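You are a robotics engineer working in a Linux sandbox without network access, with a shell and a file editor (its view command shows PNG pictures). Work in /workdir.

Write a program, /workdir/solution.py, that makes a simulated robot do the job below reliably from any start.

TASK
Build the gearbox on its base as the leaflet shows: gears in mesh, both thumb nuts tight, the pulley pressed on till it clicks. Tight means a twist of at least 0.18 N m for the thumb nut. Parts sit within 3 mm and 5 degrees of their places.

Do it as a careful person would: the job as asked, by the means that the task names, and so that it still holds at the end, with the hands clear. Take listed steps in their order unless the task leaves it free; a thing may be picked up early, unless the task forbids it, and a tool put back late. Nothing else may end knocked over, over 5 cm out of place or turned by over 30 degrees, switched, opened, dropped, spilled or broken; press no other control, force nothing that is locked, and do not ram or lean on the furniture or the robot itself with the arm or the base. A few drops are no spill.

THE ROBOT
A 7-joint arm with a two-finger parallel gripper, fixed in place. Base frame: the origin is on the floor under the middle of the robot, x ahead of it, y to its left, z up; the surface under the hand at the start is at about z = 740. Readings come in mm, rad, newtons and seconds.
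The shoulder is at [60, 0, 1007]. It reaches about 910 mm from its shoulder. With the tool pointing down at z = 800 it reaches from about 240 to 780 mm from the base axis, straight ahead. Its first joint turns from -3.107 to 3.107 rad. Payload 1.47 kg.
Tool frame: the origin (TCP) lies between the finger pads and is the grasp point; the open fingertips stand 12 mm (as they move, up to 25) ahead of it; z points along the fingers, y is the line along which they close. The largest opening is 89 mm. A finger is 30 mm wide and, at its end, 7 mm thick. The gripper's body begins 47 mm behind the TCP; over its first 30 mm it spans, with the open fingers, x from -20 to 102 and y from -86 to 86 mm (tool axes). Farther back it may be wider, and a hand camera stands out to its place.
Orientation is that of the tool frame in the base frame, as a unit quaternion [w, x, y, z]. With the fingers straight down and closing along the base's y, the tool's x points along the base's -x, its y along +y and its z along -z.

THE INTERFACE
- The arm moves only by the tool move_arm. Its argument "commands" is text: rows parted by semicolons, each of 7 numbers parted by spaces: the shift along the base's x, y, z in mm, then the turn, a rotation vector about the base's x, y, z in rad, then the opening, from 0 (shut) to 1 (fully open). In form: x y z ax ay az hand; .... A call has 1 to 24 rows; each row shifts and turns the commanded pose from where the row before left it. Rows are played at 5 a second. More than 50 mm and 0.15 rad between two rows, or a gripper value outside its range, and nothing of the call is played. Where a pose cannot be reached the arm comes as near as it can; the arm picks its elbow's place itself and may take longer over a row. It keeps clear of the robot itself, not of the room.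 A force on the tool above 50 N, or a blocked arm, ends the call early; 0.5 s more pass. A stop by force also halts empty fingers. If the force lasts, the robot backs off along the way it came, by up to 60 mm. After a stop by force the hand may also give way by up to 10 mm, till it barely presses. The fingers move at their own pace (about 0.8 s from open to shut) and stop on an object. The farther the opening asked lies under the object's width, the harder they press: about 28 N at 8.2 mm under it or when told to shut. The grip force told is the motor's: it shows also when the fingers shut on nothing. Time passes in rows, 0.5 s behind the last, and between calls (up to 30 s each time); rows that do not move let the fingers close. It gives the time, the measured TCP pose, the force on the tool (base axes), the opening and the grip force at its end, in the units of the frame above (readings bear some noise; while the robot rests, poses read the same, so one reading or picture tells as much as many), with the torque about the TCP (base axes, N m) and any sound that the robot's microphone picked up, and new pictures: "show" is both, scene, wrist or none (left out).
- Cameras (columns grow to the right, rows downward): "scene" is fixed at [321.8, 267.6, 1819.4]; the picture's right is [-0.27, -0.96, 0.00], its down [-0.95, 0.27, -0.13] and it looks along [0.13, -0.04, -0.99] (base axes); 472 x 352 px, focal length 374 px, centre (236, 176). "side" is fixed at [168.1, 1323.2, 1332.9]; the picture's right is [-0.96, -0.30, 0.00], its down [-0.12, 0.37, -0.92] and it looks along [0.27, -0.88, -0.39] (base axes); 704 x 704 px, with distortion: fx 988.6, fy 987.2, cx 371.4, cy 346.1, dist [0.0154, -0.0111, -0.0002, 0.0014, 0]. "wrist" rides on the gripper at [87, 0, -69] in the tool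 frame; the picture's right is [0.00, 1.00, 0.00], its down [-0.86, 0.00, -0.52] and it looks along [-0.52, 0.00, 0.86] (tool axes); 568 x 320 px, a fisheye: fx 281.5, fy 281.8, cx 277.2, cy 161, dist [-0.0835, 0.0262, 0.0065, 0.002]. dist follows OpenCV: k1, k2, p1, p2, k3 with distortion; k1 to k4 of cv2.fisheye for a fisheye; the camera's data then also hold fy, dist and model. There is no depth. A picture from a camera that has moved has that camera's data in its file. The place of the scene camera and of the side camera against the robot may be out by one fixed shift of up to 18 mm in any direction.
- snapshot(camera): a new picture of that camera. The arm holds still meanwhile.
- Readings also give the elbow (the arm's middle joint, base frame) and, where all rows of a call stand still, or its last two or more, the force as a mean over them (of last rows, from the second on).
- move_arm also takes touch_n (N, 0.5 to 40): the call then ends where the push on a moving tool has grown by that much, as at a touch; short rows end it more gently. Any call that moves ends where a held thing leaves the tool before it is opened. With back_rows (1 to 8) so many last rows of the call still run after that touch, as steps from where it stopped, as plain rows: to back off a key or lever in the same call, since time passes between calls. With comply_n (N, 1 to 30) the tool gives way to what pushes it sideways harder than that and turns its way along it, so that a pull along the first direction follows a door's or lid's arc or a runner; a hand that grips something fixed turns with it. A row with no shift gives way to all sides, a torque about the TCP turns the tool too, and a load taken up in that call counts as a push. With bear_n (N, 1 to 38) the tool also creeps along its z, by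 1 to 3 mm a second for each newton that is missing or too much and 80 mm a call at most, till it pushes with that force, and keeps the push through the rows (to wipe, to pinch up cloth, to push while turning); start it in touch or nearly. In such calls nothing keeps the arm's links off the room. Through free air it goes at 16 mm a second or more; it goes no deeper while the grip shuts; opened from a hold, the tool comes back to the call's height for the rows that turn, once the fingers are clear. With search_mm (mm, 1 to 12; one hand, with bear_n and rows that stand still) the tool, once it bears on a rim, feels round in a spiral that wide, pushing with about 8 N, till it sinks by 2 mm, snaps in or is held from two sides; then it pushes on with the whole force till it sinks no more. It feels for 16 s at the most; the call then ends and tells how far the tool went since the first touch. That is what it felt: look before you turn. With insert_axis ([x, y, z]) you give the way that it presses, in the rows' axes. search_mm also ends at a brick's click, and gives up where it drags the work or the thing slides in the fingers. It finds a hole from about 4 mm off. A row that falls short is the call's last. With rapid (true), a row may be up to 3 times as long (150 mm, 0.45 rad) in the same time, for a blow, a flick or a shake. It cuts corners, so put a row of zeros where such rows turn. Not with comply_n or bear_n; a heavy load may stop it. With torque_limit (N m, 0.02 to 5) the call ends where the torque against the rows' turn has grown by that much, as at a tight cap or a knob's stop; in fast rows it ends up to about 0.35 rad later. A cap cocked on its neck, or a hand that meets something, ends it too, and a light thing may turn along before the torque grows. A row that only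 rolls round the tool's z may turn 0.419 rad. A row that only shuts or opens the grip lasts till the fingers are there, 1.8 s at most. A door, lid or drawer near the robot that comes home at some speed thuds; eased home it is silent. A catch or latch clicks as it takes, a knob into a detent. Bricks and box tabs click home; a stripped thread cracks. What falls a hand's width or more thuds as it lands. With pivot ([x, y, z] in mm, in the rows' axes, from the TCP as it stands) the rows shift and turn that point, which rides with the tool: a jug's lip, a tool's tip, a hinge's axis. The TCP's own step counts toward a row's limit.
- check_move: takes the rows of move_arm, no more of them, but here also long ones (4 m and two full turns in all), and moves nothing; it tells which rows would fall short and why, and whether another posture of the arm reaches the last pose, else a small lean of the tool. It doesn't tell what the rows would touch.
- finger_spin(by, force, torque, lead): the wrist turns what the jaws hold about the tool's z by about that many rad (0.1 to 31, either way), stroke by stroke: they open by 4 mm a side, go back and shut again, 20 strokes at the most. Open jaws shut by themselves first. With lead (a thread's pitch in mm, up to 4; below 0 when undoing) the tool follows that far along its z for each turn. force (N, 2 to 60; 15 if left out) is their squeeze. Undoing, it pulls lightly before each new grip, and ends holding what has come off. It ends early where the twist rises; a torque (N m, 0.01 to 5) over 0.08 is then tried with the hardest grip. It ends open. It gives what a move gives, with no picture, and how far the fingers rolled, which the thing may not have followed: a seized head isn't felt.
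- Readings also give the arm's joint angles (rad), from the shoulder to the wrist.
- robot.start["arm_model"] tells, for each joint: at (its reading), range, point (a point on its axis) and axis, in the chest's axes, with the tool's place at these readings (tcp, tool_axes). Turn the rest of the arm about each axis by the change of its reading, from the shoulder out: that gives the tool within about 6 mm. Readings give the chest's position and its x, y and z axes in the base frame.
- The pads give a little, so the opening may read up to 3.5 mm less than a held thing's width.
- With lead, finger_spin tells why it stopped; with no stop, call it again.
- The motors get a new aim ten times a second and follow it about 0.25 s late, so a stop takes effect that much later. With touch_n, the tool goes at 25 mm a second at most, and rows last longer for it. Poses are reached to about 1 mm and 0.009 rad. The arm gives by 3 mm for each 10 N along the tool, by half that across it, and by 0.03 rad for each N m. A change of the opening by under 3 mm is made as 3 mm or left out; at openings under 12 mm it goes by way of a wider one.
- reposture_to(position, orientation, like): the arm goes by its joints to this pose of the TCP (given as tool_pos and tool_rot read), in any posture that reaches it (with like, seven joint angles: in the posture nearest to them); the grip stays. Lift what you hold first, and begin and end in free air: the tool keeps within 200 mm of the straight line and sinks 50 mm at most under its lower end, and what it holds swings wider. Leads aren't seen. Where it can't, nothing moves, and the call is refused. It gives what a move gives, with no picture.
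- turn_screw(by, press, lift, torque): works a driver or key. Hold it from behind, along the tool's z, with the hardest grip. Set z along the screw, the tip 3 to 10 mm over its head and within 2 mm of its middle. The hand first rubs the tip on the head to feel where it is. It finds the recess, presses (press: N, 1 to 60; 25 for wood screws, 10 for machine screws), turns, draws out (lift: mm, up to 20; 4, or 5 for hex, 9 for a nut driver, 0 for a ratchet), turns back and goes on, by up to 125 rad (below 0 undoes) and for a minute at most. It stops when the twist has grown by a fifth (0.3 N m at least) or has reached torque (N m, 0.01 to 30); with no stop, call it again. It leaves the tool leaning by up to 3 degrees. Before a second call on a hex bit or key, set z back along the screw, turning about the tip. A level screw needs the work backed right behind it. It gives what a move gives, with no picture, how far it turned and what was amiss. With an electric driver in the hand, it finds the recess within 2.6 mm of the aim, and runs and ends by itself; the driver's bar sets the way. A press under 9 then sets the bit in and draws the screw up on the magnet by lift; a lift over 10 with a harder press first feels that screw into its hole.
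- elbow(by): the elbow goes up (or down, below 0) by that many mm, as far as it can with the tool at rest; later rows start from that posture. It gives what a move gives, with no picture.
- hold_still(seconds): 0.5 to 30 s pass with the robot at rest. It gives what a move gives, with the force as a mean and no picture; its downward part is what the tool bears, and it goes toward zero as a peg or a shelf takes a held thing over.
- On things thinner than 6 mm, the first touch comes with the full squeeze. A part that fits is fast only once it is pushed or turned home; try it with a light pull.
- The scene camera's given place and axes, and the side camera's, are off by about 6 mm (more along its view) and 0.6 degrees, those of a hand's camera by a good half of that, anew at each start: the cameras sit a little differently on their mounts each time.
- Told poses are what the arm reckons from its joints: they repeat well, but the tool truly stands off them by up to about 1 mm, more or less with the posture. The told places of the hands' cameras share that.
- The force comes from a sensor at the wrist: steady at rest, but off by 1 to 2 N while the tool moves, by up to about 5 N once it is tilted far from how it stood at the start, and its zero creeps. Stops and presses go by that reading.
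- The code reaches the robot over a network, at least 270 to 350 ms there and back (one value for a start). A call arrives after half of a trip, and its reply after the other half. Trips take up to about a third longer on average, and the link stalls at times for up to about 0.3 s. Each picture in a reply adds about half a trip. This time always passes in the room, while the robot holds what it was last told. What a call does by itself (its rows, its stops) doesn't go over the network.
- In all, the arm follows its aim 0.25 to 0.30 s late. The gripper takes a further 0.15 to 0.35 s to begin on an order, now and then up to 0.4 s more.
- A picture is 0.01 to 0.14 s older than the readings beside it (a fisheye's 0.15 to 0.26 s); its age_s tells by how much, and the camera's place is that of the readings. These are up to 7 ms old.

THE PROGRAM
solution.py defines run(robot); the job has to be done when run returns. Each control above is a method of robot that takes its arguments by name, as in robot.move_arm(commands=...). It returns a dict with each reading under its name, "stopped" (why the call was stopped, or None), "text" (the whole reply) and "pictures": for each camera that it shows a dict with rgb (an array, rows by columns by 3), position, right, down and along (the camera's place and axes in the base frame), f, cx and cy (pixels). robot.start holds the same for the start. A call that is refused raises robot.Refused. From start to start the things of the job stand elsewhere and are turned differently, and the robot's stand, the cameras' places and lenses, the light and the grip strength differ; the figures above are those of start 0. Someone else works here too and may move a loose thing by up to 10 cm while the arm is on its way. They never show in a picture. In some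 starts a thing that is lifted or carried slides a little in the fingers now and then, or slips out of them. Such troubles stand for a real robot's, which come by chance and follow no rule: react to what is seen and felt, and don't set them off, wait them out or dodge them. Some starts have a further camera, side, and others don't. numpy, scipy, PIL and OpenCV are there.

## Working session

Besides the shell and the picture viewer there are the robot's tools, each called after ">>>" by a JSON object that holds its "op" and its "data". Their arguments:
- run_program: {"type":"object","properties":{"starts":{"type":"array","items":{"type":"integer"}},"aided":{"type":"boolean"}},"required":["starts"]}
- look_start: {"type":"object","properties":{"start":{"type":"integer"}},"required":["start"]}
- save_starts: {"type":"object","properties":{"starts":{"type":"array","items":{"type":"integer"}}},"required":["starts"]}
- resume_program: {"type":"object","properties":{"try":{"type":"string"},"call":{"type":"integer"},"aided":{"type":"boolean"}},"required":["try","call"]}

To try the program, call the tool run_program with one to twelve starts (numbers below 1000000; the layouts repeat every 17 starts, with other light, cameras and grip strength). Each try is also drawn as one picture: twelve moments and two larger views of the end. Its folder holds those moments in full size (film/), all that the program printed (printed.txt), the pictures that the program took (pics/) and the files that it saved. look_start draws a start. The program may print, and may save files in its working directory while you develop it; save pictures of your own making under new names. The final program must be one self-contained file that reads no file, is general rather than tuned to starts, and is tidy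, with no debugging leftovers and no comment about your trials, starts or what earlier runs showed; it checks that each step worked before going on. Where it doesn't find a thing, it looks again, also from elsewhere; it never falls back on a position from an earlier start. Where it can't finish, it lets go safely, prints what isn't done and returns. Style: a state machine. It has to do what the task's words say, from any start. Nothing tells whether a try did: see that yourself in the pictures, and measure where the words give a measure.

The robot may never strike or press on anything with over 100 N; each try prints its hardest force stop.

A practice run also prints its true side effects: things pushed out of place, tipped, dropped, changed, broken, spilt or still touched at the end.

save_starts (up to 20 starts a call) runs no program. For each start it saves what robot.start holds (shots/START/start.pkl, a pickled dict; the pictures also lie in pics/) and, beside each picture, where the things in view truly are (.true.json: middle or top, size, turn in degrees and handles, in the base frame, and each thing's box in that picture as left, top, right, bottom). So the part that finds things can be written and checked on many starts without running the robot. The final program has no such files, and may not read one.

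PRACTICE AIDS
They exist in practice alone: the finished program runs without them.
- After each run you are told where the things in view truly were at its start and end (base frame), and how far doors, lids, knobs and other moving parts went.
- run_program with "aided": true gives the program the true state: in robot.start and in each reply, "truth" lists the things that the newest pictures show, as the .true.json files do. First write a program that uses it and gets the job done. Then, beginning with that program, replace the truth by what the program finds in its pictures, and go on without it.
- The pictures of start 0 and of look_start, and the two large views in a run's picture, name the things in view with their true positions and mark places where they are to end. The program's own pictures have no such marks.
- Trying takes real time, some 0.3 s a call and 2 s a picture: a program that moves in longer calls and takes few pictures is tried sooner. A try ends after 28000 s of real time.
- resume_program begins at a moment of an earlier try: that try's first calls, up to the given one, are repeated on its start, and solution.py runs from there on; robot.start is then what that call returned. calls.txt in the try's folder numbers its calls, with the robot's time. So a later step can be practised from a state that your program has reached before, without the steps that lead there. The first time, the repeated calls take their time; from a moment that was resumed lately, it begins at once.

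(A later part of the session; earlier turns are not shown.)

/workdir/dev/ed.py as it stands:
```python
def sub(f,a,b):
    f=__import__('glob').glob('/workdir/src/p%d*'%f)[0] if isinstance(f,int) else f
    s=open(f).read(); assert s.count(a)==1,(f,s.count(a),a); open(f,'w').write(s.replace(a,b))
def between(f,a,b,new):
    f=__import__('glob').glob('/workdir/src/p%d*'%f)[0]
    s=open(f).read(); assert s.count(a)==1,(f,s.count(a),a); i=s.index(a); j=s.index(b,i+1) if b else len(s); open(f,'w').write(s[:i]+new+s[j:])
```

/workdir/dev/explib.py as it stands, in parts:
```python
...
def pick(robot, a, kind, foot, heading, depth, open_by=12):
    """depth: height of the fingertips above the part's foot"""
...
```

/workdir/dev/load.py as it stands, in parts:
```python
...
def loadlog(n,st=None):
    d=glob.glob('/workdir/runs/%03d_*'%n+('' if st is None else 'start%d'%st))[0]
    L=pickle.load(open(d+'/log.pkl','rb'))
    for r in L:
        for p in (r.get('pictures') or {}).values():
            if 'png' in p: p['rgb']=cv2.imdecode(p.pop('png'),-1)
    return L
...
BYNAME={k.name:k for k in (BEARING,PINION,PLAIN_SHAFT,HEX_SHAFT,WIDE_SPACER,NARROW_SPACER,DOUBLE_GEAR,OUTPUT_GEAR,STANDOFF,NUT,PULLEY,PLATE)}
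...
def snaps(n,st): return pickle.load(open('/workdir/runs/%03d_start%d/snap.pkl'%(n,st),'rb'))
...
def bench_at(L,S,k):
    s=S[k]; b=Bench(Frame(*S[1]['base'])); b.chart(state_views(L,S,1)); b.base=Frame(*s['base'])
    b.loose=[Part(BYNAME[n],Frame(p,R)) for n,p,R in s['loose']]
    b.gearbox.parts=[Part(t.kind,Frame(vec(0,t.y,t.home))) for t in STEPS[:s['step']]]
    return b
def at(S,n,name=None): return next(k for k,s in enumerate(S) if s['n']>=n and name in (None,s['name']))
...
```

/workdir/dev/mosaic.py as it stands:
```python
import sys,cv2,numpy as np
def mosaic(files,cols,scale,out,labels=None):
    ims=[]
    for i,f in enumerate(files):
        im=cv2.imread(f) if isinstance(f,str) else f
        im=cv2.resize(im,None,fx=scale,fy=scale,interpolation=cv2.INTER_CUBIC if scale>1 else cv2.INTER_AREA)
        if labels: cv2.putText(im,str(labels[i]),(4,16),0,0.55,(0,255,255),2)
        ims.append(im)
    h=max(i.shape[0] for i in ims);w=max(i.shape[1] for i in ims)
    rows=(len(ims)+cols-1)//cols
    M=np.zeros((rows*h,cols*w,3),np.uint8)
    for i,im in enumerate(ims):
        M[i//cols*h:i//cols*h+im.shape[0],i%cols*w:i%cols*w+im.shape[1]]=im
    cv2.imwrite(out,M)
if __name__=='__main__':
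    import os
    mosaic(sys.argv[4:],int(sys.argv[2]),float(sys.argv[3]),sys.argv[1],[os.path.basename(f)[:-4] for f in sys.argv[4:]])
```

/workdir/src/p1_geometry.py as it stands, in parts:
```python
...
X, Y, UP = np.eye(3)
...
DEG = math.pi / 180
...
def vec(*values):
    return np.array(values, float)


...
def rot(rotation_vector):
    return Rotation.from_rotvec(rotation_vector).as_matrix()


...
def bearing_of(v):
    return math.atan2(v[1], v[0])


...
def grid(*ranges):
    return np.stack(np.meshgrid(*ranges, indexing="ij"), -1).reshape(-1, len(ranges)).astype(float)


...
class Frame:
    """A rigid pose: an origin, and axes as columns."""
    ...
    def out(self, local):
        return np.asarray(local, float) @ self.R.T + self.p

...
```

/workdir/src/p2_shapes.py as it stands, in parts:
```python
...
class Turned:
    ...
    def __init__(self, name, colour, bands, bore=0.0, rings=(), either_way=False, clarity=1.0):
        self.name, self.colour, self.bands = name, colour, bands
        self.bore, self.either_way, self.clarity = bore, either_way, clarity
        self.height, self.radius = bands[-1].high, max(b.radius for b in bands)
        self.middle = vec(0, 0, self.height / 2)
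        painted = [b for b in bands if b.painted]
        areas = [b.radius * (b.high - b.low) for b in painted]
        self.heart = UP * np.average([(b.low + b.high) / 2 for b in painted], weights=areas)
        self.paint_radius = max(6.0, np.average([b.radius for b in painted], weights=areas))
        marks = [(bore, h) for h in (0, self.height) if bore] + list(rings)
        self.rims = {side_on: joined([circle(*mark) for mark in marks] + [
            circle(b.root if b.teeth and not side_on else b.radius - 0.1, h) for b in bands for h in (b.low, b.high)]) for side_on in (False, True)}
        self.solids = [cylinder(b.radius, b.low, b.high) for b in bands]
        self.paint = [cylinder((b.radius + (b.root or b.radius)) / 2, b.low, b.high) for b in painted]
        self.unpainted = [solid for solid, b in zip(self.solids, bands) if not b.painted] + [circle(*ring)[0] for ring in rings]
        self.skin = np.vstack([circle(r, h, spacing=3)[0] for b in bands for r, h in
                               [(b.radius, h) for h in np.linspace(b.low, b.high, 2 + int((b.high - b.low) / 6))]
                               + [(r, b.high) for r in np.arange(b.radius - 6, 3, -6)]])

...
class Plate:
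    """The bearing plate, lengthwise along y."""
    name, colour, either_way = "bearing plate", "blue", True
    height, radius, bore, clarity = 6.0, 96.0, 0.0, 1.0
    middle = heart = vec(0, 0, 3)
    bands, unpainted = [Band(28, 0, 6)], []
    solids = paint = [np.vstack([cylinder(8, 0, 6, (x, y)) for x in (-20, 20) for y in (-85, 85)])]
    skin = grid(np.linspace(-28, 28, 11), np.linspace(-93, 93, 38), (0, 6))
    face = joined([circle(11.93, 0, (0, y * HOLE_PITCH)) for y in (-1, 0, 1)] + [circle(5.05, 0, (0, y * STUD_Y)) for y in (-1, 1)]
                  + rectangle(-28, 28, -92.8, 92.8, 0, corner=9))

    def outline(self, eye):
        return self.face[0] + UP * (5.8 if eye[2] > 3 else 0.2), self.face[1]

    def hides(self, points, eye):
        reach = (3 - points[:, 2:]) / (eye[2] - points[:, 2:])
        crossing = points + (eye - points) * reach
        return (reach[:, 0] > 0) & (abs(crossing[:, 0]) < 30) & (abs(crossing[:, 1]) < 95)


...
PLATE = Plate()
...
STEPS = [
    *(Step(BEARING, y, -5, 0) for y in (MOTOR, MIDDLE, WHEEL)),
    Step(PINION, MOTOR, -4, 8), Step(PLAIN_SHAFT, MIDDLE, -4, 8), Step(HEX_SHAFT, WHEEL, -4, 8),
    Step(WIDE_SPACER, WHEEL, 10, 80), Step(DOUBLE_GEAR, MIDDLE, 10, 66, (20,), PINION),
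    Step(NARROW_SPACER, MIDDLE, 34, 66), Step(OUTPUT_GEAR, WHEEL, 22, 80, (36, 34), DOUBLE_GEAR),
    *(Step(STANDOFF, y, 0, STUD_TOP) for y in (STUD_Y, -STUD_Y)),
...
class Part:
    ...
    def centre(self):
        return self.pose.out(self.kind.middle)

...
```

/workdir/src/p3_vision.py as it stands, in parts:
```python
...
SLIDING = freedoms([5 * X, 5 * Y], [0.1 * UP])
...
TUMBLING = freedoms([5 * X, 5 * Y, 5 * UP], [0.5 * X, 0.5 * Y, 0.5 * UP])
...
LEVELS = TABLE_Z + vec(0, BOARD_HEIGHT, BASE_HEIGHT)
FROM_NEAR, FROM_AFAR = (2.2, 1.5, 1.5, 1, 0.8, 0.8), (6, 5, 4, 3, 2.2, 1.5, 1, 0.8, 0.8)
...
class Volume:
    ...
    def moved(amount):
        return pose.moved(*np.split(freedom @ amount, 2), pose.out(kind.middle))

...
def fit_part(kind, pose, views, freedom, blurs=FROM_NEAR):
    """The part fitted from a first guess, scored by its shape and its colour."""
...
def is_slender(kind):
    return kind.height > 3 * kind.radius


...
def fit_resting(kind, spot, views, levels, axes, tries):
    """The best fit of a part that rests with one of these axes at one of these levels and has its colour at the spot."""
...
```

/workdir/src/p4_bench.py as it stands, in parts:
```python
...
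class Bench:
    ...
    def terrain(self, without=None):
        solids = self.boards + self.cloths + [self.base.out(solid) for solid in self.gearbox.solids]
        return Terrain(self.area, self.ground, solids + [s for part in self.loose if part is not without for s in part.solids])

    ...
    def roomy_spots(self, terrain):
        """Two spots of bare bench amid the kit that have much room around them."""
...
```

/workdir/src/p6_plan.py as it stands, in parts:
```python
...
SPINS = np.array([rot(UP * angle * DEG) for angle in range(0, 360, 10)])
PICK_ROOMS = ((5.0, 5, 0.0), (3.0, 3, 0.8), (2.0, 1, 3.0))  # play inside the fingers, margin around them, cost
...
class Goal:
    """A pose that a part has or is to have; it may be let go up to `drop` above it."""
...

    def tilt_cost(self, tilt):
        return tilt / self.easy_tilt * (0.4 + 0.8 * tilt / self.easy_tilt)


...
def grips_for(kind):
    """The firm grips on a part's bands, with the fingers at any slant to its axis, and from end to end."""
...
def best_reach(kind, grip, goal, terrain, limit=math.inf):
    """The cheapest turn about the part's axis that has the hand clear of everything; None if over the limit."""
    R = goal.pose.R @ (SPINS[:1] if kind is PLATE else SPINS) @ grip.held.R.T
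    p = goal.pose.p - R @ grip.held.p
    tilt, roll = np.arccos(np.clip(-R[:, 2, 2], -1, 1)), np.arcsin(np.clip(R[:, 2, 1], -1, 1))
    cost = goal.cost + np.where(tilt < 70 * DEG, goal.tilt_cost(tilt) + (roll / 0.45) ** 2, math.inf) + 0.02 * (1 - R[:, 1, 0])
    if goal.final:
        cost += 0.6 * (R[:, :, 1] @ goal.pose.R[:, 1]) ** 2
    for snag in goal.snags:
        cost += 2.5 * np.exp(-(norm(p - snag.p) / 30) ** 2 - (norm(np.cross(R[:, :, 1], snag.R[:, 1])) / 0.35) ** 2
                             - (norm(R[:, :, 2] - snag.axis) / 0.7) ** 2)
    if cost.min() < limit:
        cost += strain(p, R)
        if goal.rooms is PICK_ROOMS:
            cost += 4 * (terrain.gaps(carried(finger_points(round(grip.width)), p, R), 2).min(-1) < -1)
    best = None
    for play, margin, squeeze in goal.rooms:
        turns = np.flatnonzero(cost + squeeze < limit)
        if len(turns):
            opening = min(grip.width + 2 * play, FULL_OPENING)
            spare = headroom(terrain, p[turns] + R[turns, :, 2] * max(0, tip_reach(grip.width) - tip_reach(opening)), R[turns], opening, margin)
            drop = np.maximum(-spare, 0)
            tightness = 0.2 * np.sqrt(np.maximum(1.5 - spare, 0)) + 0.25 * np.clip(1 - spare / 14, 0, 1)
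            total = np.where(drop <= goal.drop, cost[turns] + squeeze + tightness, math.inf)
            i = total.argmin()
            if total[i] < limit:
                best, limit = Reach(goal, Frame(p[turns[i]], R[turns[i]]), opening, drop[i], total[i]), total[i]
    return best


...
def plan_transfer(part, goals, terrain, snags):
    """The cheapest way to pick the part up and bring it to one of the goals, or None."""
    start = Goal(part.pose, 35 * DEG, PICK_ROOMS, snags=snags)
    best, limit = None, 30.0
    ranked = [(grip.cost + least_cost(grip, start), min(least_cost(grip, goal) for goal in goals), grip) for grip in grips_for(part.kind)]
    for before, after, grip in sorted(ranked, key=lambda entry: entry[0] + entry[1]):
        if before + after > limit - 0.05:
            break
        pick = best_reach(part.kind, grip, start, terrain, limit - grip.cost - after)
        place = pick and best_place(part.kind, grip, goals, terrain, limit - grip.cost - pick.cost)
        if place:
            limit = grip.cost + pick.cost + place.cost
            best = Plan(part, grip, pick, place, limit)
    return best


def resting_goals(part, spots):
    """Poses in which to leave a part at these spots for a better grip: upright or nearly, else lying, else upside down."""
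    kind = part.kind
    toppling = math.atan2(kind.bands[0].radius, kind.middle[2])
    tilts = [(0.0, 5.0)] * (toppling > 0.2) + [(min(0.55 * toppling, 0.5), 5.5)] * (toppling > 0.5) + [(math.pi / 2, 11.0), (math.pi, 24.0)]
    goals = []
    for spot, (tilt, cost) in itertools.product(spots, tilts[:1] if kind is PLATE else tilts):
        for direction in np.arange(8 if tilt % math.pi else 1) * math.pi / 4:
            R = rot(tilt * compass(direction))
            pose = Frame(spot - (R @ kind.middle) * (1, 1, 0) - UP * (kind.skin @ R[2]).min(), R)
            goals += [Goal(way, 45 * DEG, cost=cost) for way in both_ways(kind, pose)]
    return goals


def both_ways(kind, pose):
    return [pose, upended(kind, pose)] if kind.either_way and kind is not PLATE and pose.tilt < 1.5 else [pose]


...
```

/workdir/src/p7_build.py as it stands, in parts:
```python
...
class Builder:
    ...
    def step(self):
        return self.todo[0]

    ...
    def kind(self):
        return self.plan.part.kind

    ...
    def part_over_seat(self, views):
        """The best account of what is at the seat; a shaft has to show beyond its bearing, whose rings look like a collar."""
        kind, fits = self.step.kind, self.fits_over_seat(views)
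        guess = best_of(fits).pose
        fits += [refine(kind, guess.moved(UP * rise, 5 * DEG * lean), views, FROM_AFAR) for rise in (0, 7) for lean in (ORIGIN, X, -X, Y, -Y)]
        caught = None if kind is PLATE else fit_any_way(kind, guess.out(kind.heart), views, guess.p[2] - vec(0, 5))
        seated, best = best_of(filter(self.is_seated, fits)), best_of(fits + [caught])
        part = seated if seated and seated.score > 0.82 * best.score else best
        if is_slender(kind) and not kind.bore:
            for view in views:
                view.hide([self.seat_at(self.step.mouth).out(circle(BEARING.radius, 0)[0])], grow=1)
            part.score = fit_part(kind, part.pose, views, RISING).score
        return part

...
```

```bash
cd /workdir && cat src/p3_vision.py
```

```text
# ---------------------------------------------------------------- colours and maps

WOOD = vec(220, 200, 150)


def wood_colour(views):
    """How the bench looks to this camera in this light."""
    pixels = np.vstack([v.smooth[v.free][::7] for v in views]) + 6
    red, blue = np.log(pixels[:, 0] / pixels[:, 1]), np.log(pixels[:, 2] / pixels[:, 1])
    woody = (abs(red - 0.08) < 0.11) & (abs(blue + 0.27) < 0.15) & (pixels[:, 1] > np.median(pixels[:, 1]))
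    return np.median(pixels[woody], 0) - 6 if woody.any() else WOOD


def patches_of(mask):
    return cv2.findContours(mask.astype(np.uint8), cv2.RETR_EXTERNAL, cv2.CHAIN_APPROX_SIMPLE)[0]


def filled(mask, convex):
    """The mask without specks and with its small patches made solid."""
    mask = cv2.morphologyEx(cv2.medianBlur(mask.astype(np.uint8), 3), cv2.MORPH_CLOSE, disc(2))
    for patch in patches_of(mask):
        hull = cv2.convexHull(patch)
        if cv2.contourArea(hull) < 6000:
            cv2.drawContours(mask, [hull if convex else patch], 0, 1, cv2.FILLED)
    return mask > 0


def name_colours(view, wood):
    """Gives the view one mask for each colour of the kit."""
    r, g, b = np.moveaxis(view.smooth * (WOOD / wood).astype(np.float32) + 6, -1, 0)
    warm, yellow, value = np.log(r / g), np.log(g / b), np.maximum(np.maximum(r, g), b)
    bench = (abs(warm - 0.3 * yellow) < 0.07) & (abs(yellow - 0.28) < 0.17)
    board = (abs(warm - 0.26) < 0.09) & (abs(yellow - 0.08 - 1.3 * warm) < 0.1)
    level = np.r_[value[bench & view.free & (value > 70)], 1.45 * value[board & view.free & (value > 70)], 220]
    value = value / np.median(level)
    neutral = (abs(warm) < 0.065) & (abs(yellow - 0.03) < 0.13)
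    masks = {
        "red": (warm > 0.22) & (warm > 1.5 * yellow + 0.06) & (value > 0.12),
        "orange": (warm > 0.35) & (yellow > 0.75 * warm) & (yellow < 2.7 * warm) & (value > np.where(warm > 0.7, 0.3, 0.6)),
        "gold": ((yellow > 2.1 * warm + 0.3) | ((yellow > 1) & (yellow > 2 * warm))) & (warm > -0.1) & (warm < 0.75) & (value > 0.25),
        "green": (warm < -0.12) & (yellow > 0.25) & (value > 0.1),
        "blue": (warm < -0.25) & (yellow < -0.12) & (value > 0.15),
        "white": neutral & (value > 0.55),
        "steel": (abs(warm - 0.02) < 0.085) & (abs(yellow - 0.03) < 0.13) & (value > 0.3),
        "black": ((value < 0.3) & (abs(warm - 0.2) < 0.35)) | (neutral & (value < 0.6)),
    }
    view.colours = {name: filled(mask & view.free, name in ("red", "green", "gold")) for name, mask in masks.items()}
    view.unexplained = {name: mask.copy() for name, mask in view.colours.items()}
    view.colours.update(bench=bench & (value > 0.35), board=board & (value > 0.3), teal=(warm < -0.2) & (abs(yellow) < 0.25))
    return view


class Map:
    """A level grid of square cells around a centre; layers over it are indexed by x, then y."""

    def __init__(self, centre, half_x, half_y, cell):
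        self.cell, self.corner = cell, vec(centre[0] - half_x, centre[1] - half_y)
        xs, ys = np.arange(0, 2 * half_x + 1, cell), np.arange(0, 2 * half_y + 1, cell)
        self.shape, self.xy = (len(xs), len(ys)), grid(xs, ys) + self.corner

    def at(self, z):
        return np.c_[self.xy, np.broadcast_to(z, len(self.xy))]

    def share(self, views, colour, z):
        """For each cell, were it at height z, the share of the views that show it in this colour."""
        cells = self.at(z)
        votes, total = np.zeros((2, len(cells)))
        for view in views:
            pixels = view.project(cells)
            weight = view.lookup(view.free, pixels) * (250 / norm(cells - view.camera.p)) ** 4
            votes += weight * view.lookup(view.colours[colour], pixels)
            total += weight
        return (votes / (total + 1e-6)).reshape(self.shape).astype(np.float32)

    def read(self, layer, points):
        index = np.clip(np.round((points[..., :2] - self.corner) / self.cell).astype(int), 0, np.array(self.shape) - 1)
        return layer[index[..., 0], index[..., 1]]

    def cover(self, layer, points, value):
        """Sets the cells under the convex hull of the points."""
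        index = np.round((points[:, :2] - self.corner) / self.cell * 16).astype(np.int32)
        cv2.fillConvexPoly(layer, cv2.convexHull(index[:, ::-1].copy()), float(value), shift=4)

    def match(self, patches, yaws, z):
        """The pose at which the patches (layer, x0, x1, y0, y1) stand out most from their rims, and by how much."""
        half = int(max(norm(vec(*patch[2::2])) for patch in patches) / self.cell) + 10
        cells = grid(*[np.arange(-half, half + 1) * self.cell] * 2, [0])
        best, best_contrast = None, -math.inf
        for yaw in yaws:
            x, y, _ = (cells @ rot(UP * yaw)).T.reshape(3, 2 * half + 1, -1)
            contrast = 0
            for layer, x0, x1, y0, y1 in patches:
                beyond = np.max([x0 - x, x - x1, y0 - y, y - y1], 0)
                inside = np.clip(0.5 - beyond / self.cell, 0, 1)
                rim = (beyond < 15) - inside
                contrast += cv2.filter2D(layer, -1, inside / inside.sum() - rim / rim.sum()) / len(patches)
            if contrast.max() > best_contrast:
                best, best_contrast = Frame(vec(*self.xy[contrast.argmax()], z), rot(UP * yaw)), contrast.max()
        return best, best_contrast


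# ---------------------------------------------------------------- finding the base and calibrating

SLIDING = freedoms([5 * X, 5 * Y], [0.1 * UP])
RISING = freedoms([5 * UP])
TUMBLING = freedoms([5 * X, 5 * Y, 5 * UP], [0.5 * X, 0.5 * Y, 0.5 * UP])


def find_base(views):
    """The rough pose of the blue deck that has a yellow label beside it, if the views show it."""
    area, z = Map(views[0].camera.p, 330, 450, 3.0), TABLE_Z + BASE_HEIGHT
    patches = [(area.share(views, "blue", z), -28, 28, -93, 93), (area.share(views, "gold", z - 12), -44, -30, -100, 100)]
    pose, contrast = area.match(patches, np.arange(0, 360, 3) * DEG, z)
    label = pose.out(grid((-41, -37, -33), np.arange(-90, 91, 5), [0]))
    return pose if contrast > 0.35 and area.read(patches[1][0], label).mean() > 0.25 else None


def calibrate(views, base):
    """Fits the bare base's pose and the camera's seat on the hand to pictures from several sides."""
    mount = NOMINAL_MOUNT
    for blur in (14, 12, 10, 8, 6, 5, 4, 3, 2, 1.5, 1, 0.8, 0.8):
        rows, offsets, weights = [np.zeros((1, 12))], [0.0], [0.0]
        for view in views:
            view.camera = view.tool @ mount
            points, tangents = visible_outline(Gearbox(), base, view)
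            if len(points):
                sensitivity, offset, weight = match_edges(view, points, tangents, blur)
                rows.append(np.hstack([sensitivity, np.cross(points - base.p, sensitivity), -sensitivity @ view.tool.R,
                                       -np.cross(points - view.camera.p, sensitivity) @ view.tool.R]))
                offsets.append(offset)
                weights.append(weight)
        rows, offsets, weights = np.vstack(rows), np.hstack(offsets), np.hstack(weights)
        damping = np.diag(vec(1, 1, 10, 1e6, 1e6, 1e3, 1, 1, 1, 1e6, 1e6, 1e6) * (blur ** 2 if blur > 2 else 0.001))
        step = np.linalg.solve(rows.T * weights @ rows + damping, rows.T @ (weights * offsets))
        base, mount = base.moved(step[:3], step[3:6]), mount.moved(step[6:9], step[9:])
    return base, mount, weights.mean()


# ---------------------------------------------------------------- finding loose parts

SURE, PROBABLE, LIKELY, FAINT = 0.56, 0.45, 0.36, 0.25
LEVELS = TABLE_Z + vec(0, BOARD_HEIGHT, BASE_HEIGHT)
FROM_NEAR, FROM_AFAR = (2.2, 1.5, 1.5, 1, 0.8, 0.8), (6, 5, 4, 3, 2.2, 1.5, 1, 0.8, 0.8)


def nearest_views(views, point, count):
    return sorted(views, key=lambda view: norm(view.camera.p - point))[:count]


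def best_views(views, point):
    return nearest_views([view for view in views if view.sees(point)], point, 4)


def explain(views, solids, colour, small=False):
    """Takes a known thing out of the search for parts of any colour that it could be mistaken for."""
    neutral = ["white", "steel", "black"]
    alike = [colour] if colour == "blue" else neutral if colour in neutral else neutral + ["red", "orange", "gold", colour]
    for view in views:
        elsewhere = ~view.silhouette([s for s in solids if view.camera.into(s)[:, 2].min() > 20], grow=3)
        for name in set(alike) - ({DOUBLE_GEAR.colour, OUTPUT_GEAR.colour} if small else set()):
            view.unexplained[name] &= elsewhere


class Volume:
    """The space over an area's clear cells, with the pixel that each view shows each of its cells in."""
    levels = TABLE_Z + np.arange(4, 112, 4)

    def __init__(self, views, area, clear):
        self.area, self.sights = area, []
        for view in views:
            near = np.flatnonzero(clear & (norm(area.xy - view.camera.p[:2]) < 1.15 * (view.camera.p[2] - TABLE_Z) + 30))
            numbers = np.arange(view.free.size, dtype=np.int32).reshape(view.size) * view.free
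            pixels = [view.lookup(numbers, view.project(area.at(z)[near])) for z in self.levels]
            self.sights.append((view, near, np.array(pixels)))

    def spots(self, colour, size, greatest):
        """Places where the views agree on an unexplained patch of this colour and size, clearest first."""
        total, count = np.zeros((2, len(self.levels), len(self.area.xy)), np.float32)
        for view, near, pixels in self.sights:
            mask, scale = view.unexplained[colour], view.focal[0] / (view.camera.p[2] - TABLE_Z)
            _, labels, stats, _ = cv2.connectedComponentsWithStats(mask.view(np.uint8))
            small = mask & (stats[:, cv2.CC_STAT_AREA] < greatest * scale ** 2)[labels]
            patch = cv2.GaussianBlur(small.astype(np.float32), (0, 0), 0.3 * size * scale)
            around = cv2.blur(mask.astype(np.float32), (2 * int(1.5 * max(size, 12) * scale) + 1,) * 2)
            total[:, near] += np.sqrt(np.maximum(patch - 0.8 * around, 0)).ravel()[pixels] * (pixels > 0)
            count[:, near] += pixels > 0
        agreed = total / (np.maximum(count, 2) + 0.6)
        strength = agreed.max(0).reshape(self.area.shape)
        peaks = np.flatnonzero((strength >= cv2.dilate(strength, disc(0.6 * max(size, 12) / self.area.cell))) & (strength > 0.18))
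        return [vec(*self.area.xy[i], self.levels[agreed[:, i].argmax()]) for i in sorted(peaks, key=lambda i: -strength.flat[i])]


def colour_match(kind, pose, views):
    """How well the part's colour fills its silhouette without spilling over it, from 0 to 1."""
    inside = area = spilt = 0
    for view in views:
        body = view.silhouette([pose.out(solid) for solid in kind.paint])
        near, far = (cv2.dilate(body.view(np.uint8), np.ones((width, width), np.uint8)) for width in (5, 13))
        body &= ~view.silhouette([pose.out(solid) for solid in kind.unpainted])
        inside += np.count_nonzero(body & view.colours[kind.colour])
        spilt += np.count_nonzero((far > near) & view.unexplained[kind.colour])
        area += np.count_nonzero(body & view.free)
    expected = 0.85 if kind.colour != "steel" else 0.15 if abs(pose.axis[2]) > 0.7 else 0.5
    return min(1.0, inside / (expected * area + spilt + 1))


def mirrors_bench(kind, axis):
    """Lying steel mirrors the bench at its flanks: it shows no outline, only a pale stripe along its back."""
    return kind.colour == "steel" and abs(axis[2]) < 0.6


def gleam(kind, pose, views):
    """How well the views agree with the pale stripe of a lying steel part, up to 1."""
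    radius = max(kind.bands, key=lambda band: band.high - band.low).radius
    along, across = np.arange(-9, kind.height + 9.1, 1.5)[:, None], np.linspace(-1.5, 1.5, 11) * radius
    stripe = np.clip(0.5 + np.minimum(along, kind.height - along) / 3, 0, 1) * np.exp(-(across / (0.52 * radius)) ** 2)
    total, count = 0.0, 0.1
    for view in views:
        eye, sky = unit(np.array([pose.into(view.camera.p), pose.R[2]]) * (1, 1, 0))
        patch = 0.8 * radius * unit(eye + sky) + along[..., None] * UP + across[:, None] * vec(-eye[1], eye[0], 0)
        pixels = view.project(pose.out(patch))
        seen = view.lookup(view.free, pixels)
        if (share := seen.mean()) > 0.4:
            red, _, blue = view.sample(pixels)[seen].T
            pale = np.minimum(red, blue) / (np.maximum(red, blue) + 30)
            expected, found = (unit(values - values.mean()) for values in (stripe[seen], np.maximum(pale, np.median(pale))))
            total, count = total + share * expected @ found, count + share
    return total / count


def collar_mark(kind, pose, views):
    """How sharply the views change along a lying shaft where its collar should be."""
    collar = max(kind.bands, key=lambda band: band.radius)
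    lines = pose.out(grid((-2, 0, 2), (-2, 0, 2), np.arange(collar.low - 5, collar.high + 5))).reshape(9, -1, 3)
    return sum(norm(np.diff(view.sample(view.project(lines)), axis=1)).mean(0).max() for view in views if view.sees(lines).all())


def fit_gleam(kind, pose, views, freedom):
    """Moves a lying steel part onto its stripe, with its collar at the right end."""
    def moved(amount):
        return pose.moved(*np.split(freedom @ amount, 2), pose.out(kind.middle))

    size = freedom.shape[1]
    fit = minimize(lambda amount: 0.002 * amount @ amount - gleam(kind, moved(amount), views), np.zeros(size), method="Nelder-Mead",
                   options=dict(initial_simplex=0.3 * np.eye(size + 1, size, -1), xatol=0.02, fatol=1e-3, maxfev=250))
    ways = [moved(fit.x)] + [upended(kind, moved(fit.x))] * (not kind.either_way)
    return max(ways, key=lambda way: collar_mark(kind, way, views)), max(-fit.fun, 0) ** 3


def fit_part(kind, pose, views, freedom, blurs=FROM_NEAR):
    """The part fitted from a first guess, scored by its shape and its colour."""
    pose, shape = fit_gleam(kind, pose, views, freedom) if mirrors_bench(kind, pose.axis) else fit_pose(kind, pose, views, freedom, blurs)
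    part = Part(kind, upended(kind, pose) if kind.either_way and pose.axis[2] < 0 else pose)
    sunk = part.skin[:, 2].min() < TABLE_Z - 4
    part.score = shape / kind.clarity * (0.3 + 0.7 * colour_match(kind, pose, views)) / (1 + sunk)
    return part


def upended(kind, pose):
    return pose @ Frame(UP * kind.height, rot(Y * math.pi))


def best_of(parts):
    return max(filter(None, parts), key=lambda part: part.score, default=None)


def is_slender(kind):
    return kind.height > 3 * kind.radius


def refine(kind, pose, views, blurs=FROM_NEAR):
    """The part fitted freely, or resting square on a level surface if that fits about as well."""
    free = fit_part(kind, pose, views, TUMBLING, blurs)
    lying = len(kind.bands) == 1 and free.pose.tilt > 1
    level = LEVELS[np.argmin(abs(LEVELS - (underside := free.centre[2] - kind.radius if lying else free.pose.p[2])))]
    misfit = max(abs(free.pose.tilt - lying * math.pi / 2) / (20 * DEG), abs(level - underside) / 5)
    if kind is PLATE or misfit > 1:
        return free
    if lying:
        flat = Frame(vec(*free.centre[:2], level + kind.radius), swing(UP, unit(free.pose.axis * (1, 1, 0)))) @ Frame(-kind.middle)
    else:
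        flat = Frame(vec(*free.pose.out(UP * kind.height)[:2], level))
    square = fit_part(kind, flat, views, SLIDING)
    return Part(kind, square.pose, max(square.score, free.score)) if square.score > (0.74 + 0.14 * misfit) * free.score else free


def fit_resting(kind, spot, views, levels, axes, tries):
    """The best fit of a part that rests with one of these axes at one of these levels and has its colour at the spot."""
    guesses = []
    for axis, level in itertools.product(axes, levels):
        R = swing(UP, axis)
        heights = (kind.skin - kind.heart) @ R[2]
        if level - 10 < spot[2] < level + np.ptp(heights) + 14:
            z = level - heights.min()
            evenly_coloured = is_slender(kind) and not kind.unpainted
            place = spot if evenly_coloured and axis[2] > 0.7 else np.mean([v.on_level(v.project(spot), z) for v in views], 0)
            along = 30 if evenly_coloured and axis[2] < 0.7 else 12
            shifts = grid(np.arange(-along, along + 1, 1.5), np.arange(-12, 13, 1.5), [0]) @ rot(-UP * bearing_of(axis))
            pose = Frame(vec(*place[:2], z) - R @ kind.heart, R)
            if mirrors_bench(kind, axis):
                slid = [pose.moved(axis * shift) for shift in (-14, 0, 14)]
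                guesses.append(max(((pose, gleam(kind, pose, views[:2])) for pose in slid), key=lambda guess: guess[1]))
            else:
                guesses.append(sweep(kind, pose, views, shifts))
    guesses = sorted(guesses, key=lambda guess: -guess[1])[:12 * tries]
    guesses = sorted(guesses, key=lambda guess: -guess[1] * (0.3 + colour_match(kind, guess[0], views)) ** 2)[:tries]
    return best_of(refine(kind, pose, views) for pose, _ in guesses)


def fit_upright(kind, spot, views, levels):
    return fit_resting(kind, spot, views, levels, [UP], 2)


def fit_any_way(kind, spot, views, levels):
    """The best fit at any slant; a poor one that has drawn away from the spot is tried again from there."""
    tilts = vec(14, 27, 40, 54, 68, 80, 90, 100, 112) if is_slender(kind) else vec(20, 40, 60, 75, 90, 105, 120, 150)
    axes = [-UP] + [math.sin(tilt) * compass(turn) + math.cos(tilt) * UP for tilt in tilts * DEG
                    for turn in np.linspace(0, 2 * math.pi, max(12, round(36 * math.sin(tilt) * is_slender(kind))), endpoint=False)]
    axes = [axis for axis in axes if axis[2] > -0.01 or not kind.either_way]
    fit = best_of([fit_upright(kind, spot, views, levels), fit_resting(kind, spot, views, levels, axes, 10)])
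    if fit and FAINT < fit.score < PROBABLE and norm(fit.pose.out(kind.heart) - spot) > 6:
        return best_of([fit, fit_resting(kind, fit.pose.out(kind.heart), views, levels, axes, 10)])
    return fit


def find_again(part, views):
    """The part as new views show it, or None if it is no longer about where it was."""
    kind, spot, levels = part.kind, part.pose.out(part.kind.heart), np.r_[LEVELS, part.skin[:, 2].min()]
    fit = refine(kind, part.pose, views)
    for search in (fit_upright, fit_any_way) if kind is not PLATE else ():
        if fit.score < SURE or fit.pose.tilt > 0.01:
            fit = best_of([fit, search(kind, spot, views, levels)])
    return fit if fit.score > min(LIKELY, 0.9 * part.score) else None


def find_plate(views, area):
    """The best fit of the plate to the blue that is not yet explained."""
    for view in views:
        view.colours["spare blue"] = view.unexplained["blue"]
    fits = []
    for z in TABLE_Z + vec(3, 21):
        pose, contrast = area.match([(area.share(views, "spare blue", z + 5), -28, 28, -93, 93)], np.arange(-90, 90, 3) * DEG, z)
        if contrast > 0.3:
            near = nearest_views(views, pose.p, 4)
            fits.append(fit_part(PLATE, pose, near, TUMBLING * (1, 1, 1, 0.1, 0.1, 0.2), FROM_AFAR))
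    return best_of(fits)


def find_parts(views, area, clear, wanted, hints, levels_at, least_score):
    """Looks for the wanted kinds of part over the area's clear cells; the hints are likely places for shafts."""
    wanted, found = list(wanted), []
    volume = Volume(views, area, clear)

    def accept(fits, least):
        for part in sorted(filter(None, fits), key=lambda fit: -fit.score):
            if part.kind in wanted and part.score > least and not any(part.contains(p.centre) or p.contains(part.centre) for p in found):
                wanted.remove(part.kind)
                found.append(part)
                explain(views, part.solids, part.kind.colour)

    def spots_for(kind):
        size, greatest = kind.paint_radius * (0.9 if kind.colour == "steel" else 1.8), 1500 + 6 * kind.radius * max(kind.radius, kind.height)
        return [spot for spot in volume.spots(kind.colour, size, greatest)
                if spot[2] < max(levels_at(spot)) + max(kind.height, 2 * kind.radius)][:wanted.count(kind) + 9]

    def fits_at(spots, kind, fit, enough):
        good = []
        for spot in spots:
            near = best_views(views, spot)
            if len(near) > 1 and len(good) < enough and not any(p.contains(spot) for p in good + found):
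                if part := fit(kind, spot, near, levels_at(spot)):
                    good += [part] * bool(part.score > PROBABLE)
                    yield part

    if PLATE in wanted:
        accept([find_plate(views, area)], LIKELY)
    for colour in ("orange", "red", "green", "gold", "white", "black", "steel"):
        fits = []
        for kind in [kind for kind in dict.fromkeys(wanted) if kind.colour == colour]:
            ends = volume.spots("black", 2 * kind.bore, 1500)[:8] if kind is STANDOFF else []
            fits += fits_at([hint + kind.heart for hint in hints if is_slender(kind)] + spots_for(kind) + ends, kind, fit_upright, math.inf)
        accept(fits, SURE)
        for kind in [kind for kind in dict.fromkeys(wanted) if kind.colour == colour]:
            unsure = [p.pose.out(kind.heart) for p in sorted(fits, key=lambda p: -p.score) if p.kind is kind and p.score > LIKELY]
            fits += fits_at(unsure + spots_for(kind), kind, fit_any_way, wanted.count(kind))
        accept(fits, least_score)
    return found


def tooth_phase(band, pose, views):
    """The compass direction of one of an upright gear's teeth."""
    angles = np.arange(band.teeth * 16) * 2 * math.pi / (band.teeth * 16)
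    wave = 0
    for view in views:
        radii = vec(band.root - 1.5, band.root + 1.5, band.root + 2.3, band.root + 3.1)
        pixels = view.project(pose.out(UP * band.high) + radii[:, None, None] * compass(angles))
        colours = view.sample(pixels)
        likeness = -norm(colours[1:] - colours[0]).mean(0).reshape(band.teeth, -1)
        likeness = (likeness - likeness.mean(1, keepdims=True)) / (likeness.std(1, keepdims=True) + 8)
        seen = view.lookup(view.free, pixels).all(0).reshape(band.teeth, -1).all(1)
        wave += np.sum(likeness[seen] * np.exp(1j * band.teeth * angles[:16]))
    return np.angle(wave) / band.teeth
```

```bash
cd /workdir && grep -n "^def \|^class " src/p1_geometry.py; sed -n '/^def tool_axes/,/^$/p;/^def tip_reach/,/^$/p;/^def finger_boxes/,/^$/p;/^def swing/,/^$/p' src/p1_geometry.py; sed -n '/^class Frame/,/^def /p' src/p1_geometry.py; cat dev/lie3.py; cat dev/load.py; cat dev/ed.py
```

```text
27:def vec(*values):
31:def norm(v):
35:def unit(v):
39:def dot(a, b):
43:def rot(rotation_vector):
47:def rotvec(matrix):
51:def wrap(angle, period=2 * math.pi):
55:def compass(angle):
60:def bearing_of(v):
64:def swing(a, b):
72:def disc(radius):
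76:def grid(*ranges):
81:class Frame:
122:def tool_axes(heading, pitch=0.0):
128:def tip_reach(opening):
133:def finger_boxes(opening):
143:def corners(box):
147:class View:
223:def match_edges(view, points, tangents, blur):
249:def visible_outline(shape, pose, view):
256:def sweep(shape, pose, views, shifts):
270:def fit_pose(shape, pose, views, freedom, blurs=(3, 2.2, 1.5, 1, 0.8, 0.8)):
297:def freedoms(shifts=(), turns=()):
301:def circle(radius, height, centre=(0, 0), spacing=2.0):
306:def segment(a, b, spacing=2.0):
312:def rectangle(x0, x1, y0, y1, height, corner=1.0, spacing=3.0):
317:def cylinder(radius, low, high, centre=(0, 0)):
321:def joined(edges):
def swing(a, b):
    """The shortest rotation that takes the direction a to the direction b."""
    axis = np.cross(a, b)
    if norm(axis) < 1e-9:
        axis = 1e-9 * np.cross(a, (1.0, 0.1, 0.0))
    return rot(axis / norm(axis) * math.atan2(norm(axis), a @ b))

def tool_axes(heading, pitch=0.0):
    x = math.cos(pitch) * compass(heading) + math.sin(pitch) * UP
    z = math.sin(pitch) * compass(heading) - math.cos(pitch) * UP
    return np.column_stack([x, np.cross(z, x), z])

def tip_reach(opening):
    """How far the fingertips, which swing on 55 mm links, stand ahead of the TCP."""
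    return math.sqrt(55.0 ** 2 - (opening / 2 - 9.0) ** 2) - 29.9

def finger_boxes(opening):
    """One finger as boxes (low corner, high corner) in the tool frame; the other is its mirror."""
    pad, tip = opening / 2, tip_reach(opening)
    return np.array([[(-16, pad, tip - 40), (16, pad + 6.5, tip)],
                     [(-10, pad + 6.5, tip - 40), (10, pad + 13, tip - 8)],
                     [(-14, pad + 2, tip - 70), (14, pad + 17, tip - 40)],
                     [(-12, pad + 17, tip - 80), (12, pad + 34, tip - 48)],
                     [(-8, pad + 34, tip - 95), (8, min(pad + 51, 87), tip - 57)]])

class Frame:
    """A rigid pose: an origin, and axes as columns."""
    p: np.ndarray
    R: np.ndarray = field(default_factory=lambda: np.eye(3))

    def out(self, local):
        return np.asarray(local, float) @ self.R.T + self.p

    def into(self, world):
        return (np.asarray(world, float) - self.p) @ self.R

    def __matmul__(self, other):
        return Frame(self.out(other.p), self.R @ other.R)

    def inverse(self):
        return Frame(-self.p @ self.R, self.R.T)

    def moved(self, shift=(0, 0, 0), turn=(0, 0, 0), pivot=None):
        turned, pivot = rot(turn), self.p if pivot is None else pivot
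        return Frame(pivot + turned @ (self.p - pivot) + shift, turned @ self.R)

    @property
    def axis(self):
        return self.R[:, 2]

    @cached_property
    def tilt(self):
        return math.acos(np.clip(self.R[2, 2], -1, 1))

    @property
    def yaw(self):
        return bearing_of(self.R[:, 0])


# ---------------------------------------------------------------- the hand and its camera

FULL_OPENING = 88.8
CAMERA_PITCH = 0.5436
NOMINAL_MOUNT = Frame(vec(86.7, 0, -69.3), rot((0, -CAMERA_PITCH, 0)) @ rot((0, 0, math.pi / 2)))


def tool_axes(heading, pitch=0.0):
from load import *
for spot in [(365,-30),(415,70),(515,-30),(465,170)]:
    for pitch in (50,58,-42):
        o=''
        for h in range(0,360,30):
            R=tool_axes(h*DEG,pitch*DEG);p=vec(*spot,765)
            s=strain(p,R);w,tw,b,r=wrist_posture(p,R)
            o+=f' {h}:'+(f'{s:.1f}' if s<9 else f'({tw/DEG:.0f},{b/DEG:.0f},{r/DEG:.0f},{norm(w):.0f})')
        print(spot,pitch,o)
import sys,glob,pickle,time,json
sys.path.insert(0,'/workdir/dev')
from mosaic import mosaic
exec(compile(''.join(open(f).read() for f in sorted(glob.glob('/workdir/src/p*.py'))),'SRC','exec'))
np.set_printoptions(precision=2,suppress=True,linewidth=200)
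def mkview(r,mount=NOMINAL_MOUNT):
    p=r['pictures']['wrist']
    C=Rotation.from_matrix(np.array([p['right'],p['down'],p['along']]).T).as_matrix()
    return View(p,Frame(vec(*r['tool_pos']),C@NOMINAL_MOUNT.R.T),r['opening'],mount)
def overlay(v,sets,centre=None,h=60,s=3):
    im=np.clip(v.image,0,255).astype(np.uint8)[...,::-1].copy()
    if centre is None: o=np.zeros(2); 
    else:
        c=np.round(v.project(vec(*centre))).astype(int); c=np.clip(c,-100,700);o=c-h
        im=cv2.copyMakeBorder(im,400,600,400,400,cv2.BORDER_CONSTANT)[o[1]+400:o[1]+400+2*h,o[0]+400:o[0]+400+2*h]
    im=cv2.resize(im,None,fx=s,fy=s,interpolation=cv2.INTER_CUBIC)
    for k,P in enumerate(sets):
        if len(P):
            for q in (v.project(P)-o+.5)*s-.5:
                if abs(q).max()<5000: cv2.circle(im,(int(round(q[0])),int(round(q[1]))),1 if s>2 else 0,[(0,255,0),(255,0,255),(255,255,0)][k%3],-1)
    return im
def loadlog(n,st=None):
    d=glob.glob('/workdir/runs/%03d_*'%n+('' if st is None else 'start%d'%st))[0]
    L=pickle.load(open(d+'/log.pkl','rb'))
    for r in L:
        for p in (r.get('pictures') or {}).values():
            if 'png' in p: p['rgb']=cv2.imdecode(p.pop('png'),-1)
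    return L
def haspic(r): return 'wrist' in (r.get('pictures') or {})

SURVEYS=[(4,17),(4,18),(4,19)]+[(5,s) for s in (3,4,5,7,8,9,10,11,12,33)]
def truth(st):
    seen={}
    for c in ['scene','wrist','side']:
        for t in json.load(open(f'/workdir/shots/{st%17}/pics/000_{c}.true.json'))['things']: seen[(t['name'],tuple(t['centre']))]=t
    return list(seen.values())
def survey(st):
    n=dict((s,n) for n,s in SURVEYS)[st];c=pickle.load(open('/workdir/dev/cal.pkl','rb'))[st]
    return Frame(*c[:2]),[mkview(r,Frame(*c[2:])) for r in loadlog(n,st) if r['tag']=='survey' and haspic(r)]
BYNAME={k.name:k for k in (BEARING,PINION,PLAIN_SHAFT,HEX_SHAFT,WIDE_SPACER,NARROW_SPACER,DOUBLE_GEAR,OUTPUT_GEAR,STANDOFF,NUT,PULLEY,PLATE)}
def ortho(V,c,z,hx,hy,s=1):
    P=grid(np.arange(-hx,hx,1/s)+c[0],np.arange(-hy,hy,1/s)+c[1],[z]).reshape(int(2*hx*s),int(2*hy*s),3)
    out=np.zeros(P.shape,np.float32);best=np.full(P.shape[:2],1e9)
    for v in V:
        d=norm((P-v.camera.p)[...,:2]);k=v.sees(P)&(d<best);out[k]=v.sample(v.project(P))[k];best[k]=d[k]
    return np.clip(out,0,255).astype(np.uint8)[...,::-1].copy()
def snaps(n,st): return pickle.load(open('/workdir/runs/%03d_start%d/snap.pkl'%(n,st),'rb'))
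def state_views(L,S,k):
    """views taken in the k-th state"""
    s=S[k]; e=S[k+1]['n'] if k+1<len(S) else len(L)
    return [name_colours(mkview(r,Frame(*s['mount'])),s['wood']) for r in L[s['n']:e] if haspic(r)]
def bench_at(L,S,k):
    s=S[k]; b=Bench(Frame(*S[1]['base'])); b.chart(state_views(L,S,1)); b.base=Frame(*s['base'])
    b.loose=[Part(BYNAME[n],Frame(p,R)) for n,p,R in s['loose']]
    b.gearbox.parts=[Part(t.kind,Frame(vec(0,t.y,t.home))) for t in STEPS[:s['step']]]
    return b
def at(S,n,name=None): return next(k for k,s in enumerate(S) if s['n']>=n and name in (None,s['name']))
def all_runs(least=17):
    import os,re
    out=[]
    for d in sorted(glob.glob('/workdir/runs/0*_start*')):
        n,st=map(int,re.findall(r'(\d+)_start(\d+)',d)[0])
        if n>=least and os.path.exists(d+'/snap.pkl'): out.append((n,st))
    return out
def first_survey(n,st):
    """(base, coloured views) of a run's first survey, cached"""
    import os
    f='/workdir/dev/cache/s%d_%d.pkl'%(n,st)
    if not os.path.exists(f):
        os.makedirs('/workdir/dev/cache',exist_ok=True)
        L=loadlog(n,st);S=snaps(n,st);k=at(S,0,'survey');s=S[k]
        pickle.dump((s['base'],s['mount'],s['wood'],[r for r in L[s['n']:S[k+1]['n']] if haspic(r)]),open(f,'wb'))
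    b,m,w,R=pickle.load(open(f,'rb'))
    return Frame(*b),[name_colours(mkview(r,Frame(*m)),w) for r in R]
def sub(f,a,b):
    f=__import__('glob').glob('/workdir/src/p%d*'%f)[0] if isinstance(f,int) else f
    s=open(f).read(); assert s.count(a)==1,(f,s.count(a),a); open(f,'w').write(s.replace(a,b))
def between(f,a,b,new):
    f=__import__('glob').glob('/workdir/src/p%d*'%f)[0]
    s=open(f).read(); assert s.count(a)==1,(f,s.count(a),a); i=s.index(a); j=s.index(b,i+1) if b else len(s); open(f,'w').write(s[:i]+new+s[j:])
```

```bash
cd /workdir/dev && cat > e.py <<'EOF'
from ed import *
sub(2,'''        self.middle = vec(0, 0, self.height / 2)
''','''        self.middle = vec(0, 0, self.height / 2)
        self.collar = max(bands, key=lambda b: b.radius)
        self.lying_tilt = math.pi / 2 + (0 if bore else math.atan2(self.radius - bands[-2].radius, bands[-2].high - self.collar.high))
''')
sub(2,'''    height, radius, bore, clarity = 6.0, 96.0, 0.0, 1.0
''','''    height, radius, bore, clarity, lying_tilt = 6.0, 96.0, 0.0, 1.0, math.pi / 2
''')
sub(3,'''    collar = max(kind.bands, key=lambda band: band.radius)
    lines = pose.out(grid((-2, 0, 2), (-2, 0, 2), np.arange(collar.low - 5, collar.high + 5))).reshape(9, -1, 3)
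''','''    lines = pose.out(grid((-2, 0, 2), (-2, 0, 2), np.arange(kind.collar.low - 5, kind.collar.high + 5))).reshape(9, -1, 3)
''')
between(3,'def refine(','def fit_resting(','''def resting_pose(kind, spot, tilt, bearing):
    """The pose of a part with its middle over the spot and its lowest point level with it."""
    R = rot(UP * bearing) @ rot(Y * tilt)
    return Frame(spot - (R @ kind.middle) * (1, 1, 0) - UP * (kind.skin @ R[2]).min(), R)


def refine(kind, pose, views, blurs=FROM_NEAR):
    """The part fitted freely, or standing or lying on a level surface if that fits about as well."""
    free = fit_part(kind, pose, views, TUMBLING, blurs)
    if free.pose.tilt > 1 and (len(kind.bands) == 1 or is_slender(kind)):
        flat, leeway = resting_pose(kind, free.centre * (1, 1, 0), kind.lying_tilt, bearing_of(free.pose.axis)), min(20 * DEG, 12 / kind.height)
    else:
        flat, leeway = Frame(free.pose.out(UP * kind.height) * (1, 1, 0)), 20 * DEG
    gaps = abs(LEVELS + flat.out(kind.middle)[2] - free.centre[2])
    misfit = max(abs(free.pose.tilt - flat.tilt) / leeway, gaps.min() / 5)
    if kind is PLATE or misfit > 1:
        return free
    square = fit_part(kind, flat.moved(UP * LEVELS[gaps.argmin()]), views, SLIDING)
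    return Part(kind, square.pose, max(square.score, free.score)) if square.score > (0.74 + 0.14 * misfit) * free.score else free


''')
sub(6,'''    def tilt_cost(self, tilt):
''','''    @cached_property
    def spins(self):
        """The pose's axes at all turns about the part's own axis, beginning with its y axis level."""
        return rot(UP * bearing_of(self.pose.axis)) @ rot(Y * self.pose.tilt) @ SPINS

    def tilt_cost(self, tilt):
''')
sub(6,'''    R = goal.pose.R @ (SPINS[:1] if kind is PLATE else SPINS) @ grip.held.R.T
''','''    R = (goal.pose.R[None] if kind is PLATE else goal.spins) @ grip.held.R.T
''')
sub(6,'''    start = Goal(part.pose, 35 * DEG, PICK_ROOMS, snags=snags)
''','''    lying_shaft = not part.kind.bore and part.pose.tilt > 1
    start = Goal(part.pose, 35 * DEG, PICK_ROOMS, drop=1.0 * lying_shaft, snags=snags)
''')
between(6,'    tilts = [(0.0, 5.0)]','def both_ways','''    tilts = [(0.0, 5.0)] * (toppling > 0.2) + [(min(0.55 * toppling, 0.5), 5.5)] * (toppling > 0.5) + [(kind.lying_tilt, 11.0), (math.pi, 24.0)]
    return [Goal(way, 45 * DEG, cost=cost) for spot, (tilt, cost) in itertools.product(spots, tilts[:1] if kind is PLATE else tilts)
            for bearing in np.arange(8 if tilt % math.pi else 1) * math.pi / 4 for way in both_ways(kind, resting_pose(kind, spot, tilt, bearing))]


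''')
EOF
python3 e.py
cat > lie0.py <<'EOF'
from load import *
from multiprocessing import Pool
def job(a):
    n,st,call,kn=a;kind=BYNAME[kn]
    L=loadlog(n,st);S=snaps(n,st);k=at(S,call,'choose');B=bench_at(L,S,k);del L
    B.loose=[p for p in B.loose if p.kind is not kind];t=B.terrain();step=STEPS[S[k]['step']]
    drop=max(0.5,min((step.mouth,*step.ledges))-step.seat-4.5)
    seats=[Goal(B.base@Frame(vec(0,step.y,step.seat)),25*DEG,drop=drop,final=True)]
    o=f'{kn} base {B.base.p} T{kind.lying_tilt/DEG:.1f} grips {len(grips_for(kind))}\n'
    for spot in B.roomy_spots(t):
        o+=f' {spot-B.base.p}';t0=time.time()
        for d in range(0,360,45):   # direction the foot points to
            pose=resting_pose(kind,spot,kind.lying_tilt,(d+180)*DEG)
            p=plan_transfer(Part(kind,pose),seats,t,[])
            pit=lambda f: math.degrees(math.asin(f.R[2,0]))
            o+=f' {d}:'+(f'c{p.cost:.1f}/w{p.grip.width:.0f}/{pit(p.pick.tool):.0f},{pit(p.place.tool):.0f}/d{p.pick.drop:.1f}' if p else '-')
        o+=f' {time.time()-t0:.0f}s\n'
    return o
if __name__=='__main__':
    for r in Pool(2).imap(job,[(27,185,104,'pinion shaft'),(27,186,187,'hex shaft'),(27,177,175,'plain shaft')]): print(r,end='')
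EOF
export OMP_NUM_THREADS=1 OPENBLAS_NUM_THREADS=1; time python3 lie0.py
```

```text
Traceback (most recent call last):
  File "/workdir/dev/lie0.py", line 1, in <module>
    from load import *
  File "/workdir/dev/load.py", line 4, in <module>
    exec(compile(''.join(open(f).read() for f in sorted(glob.glob('/workdir/src/p*.py'))),'SRC','exec'))
    ~~~~^^^^^^^^^^^^^^^^^^^^^^^^^^^^^^^^^^^^^^^^^^^^^^^^^^^^^^^^^^^^^^^^^^^^^^^^^^^^^^^^^^^^^^^^^^^^^^^^
  File "SRC", line 526, in <module>
  File "SRC", line 534, in Board
  File "SRC", line 355, in __init__
IndexError: list index out of range

real	0m0.847s
user	0m0.643s
sys	0m0.144s
```

```bash
cd /workdir/dev && cat > e.py <<'EOF'
from ed import *
sub(2,'''        self.collar = max(bands, key=lambda b: b.radius)
        self.lying_tilt = math.pi / 2 + (0 if bore else math.atan2(self.radius - bands[-2].radius, bands[-2].high - self.collar.high))
''','''        self.is_shaft, self.collar = len(bands) > 2, max(bands, key=lambda b: b.radius)
        self.lying_tilt = math.pi / 2 + (math.atan2(self.radius - bands[-2].radius, bands[-2].high - self.collar.high) if self.is_shaft else 0)
''')
sub(2,'''    name, colour, either_way = "bearing plate", "blue", True
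''','''    name, colour, either_way, is_shaft = "bearing plate", "blue", True, False
''')
sub(6,'''    lying_shaft = not part.kind.bore and part.pose.tilt > 1
''','''    lying_shaft = part.kind.is_shaft and part.pose.tilt > 1  # only fingers that graze the bench get hold of it
''')
sub(7,'if is_slender(kind) and not kind.bore:','if kind.is_shaft:')
EOF
python3 e.py; export OMP_NUM_THREADS=1 OPENBLAS_NUM_THREADS=1; time python3 lie0.py
```

```text
pinion shaft base [534.92  70.42 762.45] T100.6 grips 2544
 [-120.      0.    -22.45] 0:- 45:- 90:c11.8/w27/52,-45/d0.5 135:- 180:- 225:- 270:c11.9/w27/52,-45/d0.5 315:c12.2/w27/52,-45/d0.5 24s
 [-120.     60.    -22.45] 0:- 45:- 90:c10.1/w27/55,-45/d0.0 135:- 180:- 225:- 270:c11.9/w27/52,-45/d0.5 315:c11.9/w27/52,-45/d0.5 24s
hex shaft base [484.68 -29.93 762.25] T93.7 grips 2656
 [-120.      0.    -22.25] 0:- 45:- 90:- 135:- 180:- 225:- 270:- 315:- 44s
 [-120.     60.    -22.25] 0:- 45:- 90:- 135:- 180:- 225:- 270:- 315:- 47s
plain shaft base [634.26 -28.94 760.95] T93.1 grips 2818
 [-120.      0.    -20.95] 0:- 45:- 90:- 135:- 180:- 225:- 270:- 315:- 45s
 [-120.    -60.    -20.95] 0:- 45:- 90:- 135:- 180:- 225:- 270:- 315:- 44s
real	2m31.692s
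user	4m3.882s
sys	0m1.039s
```

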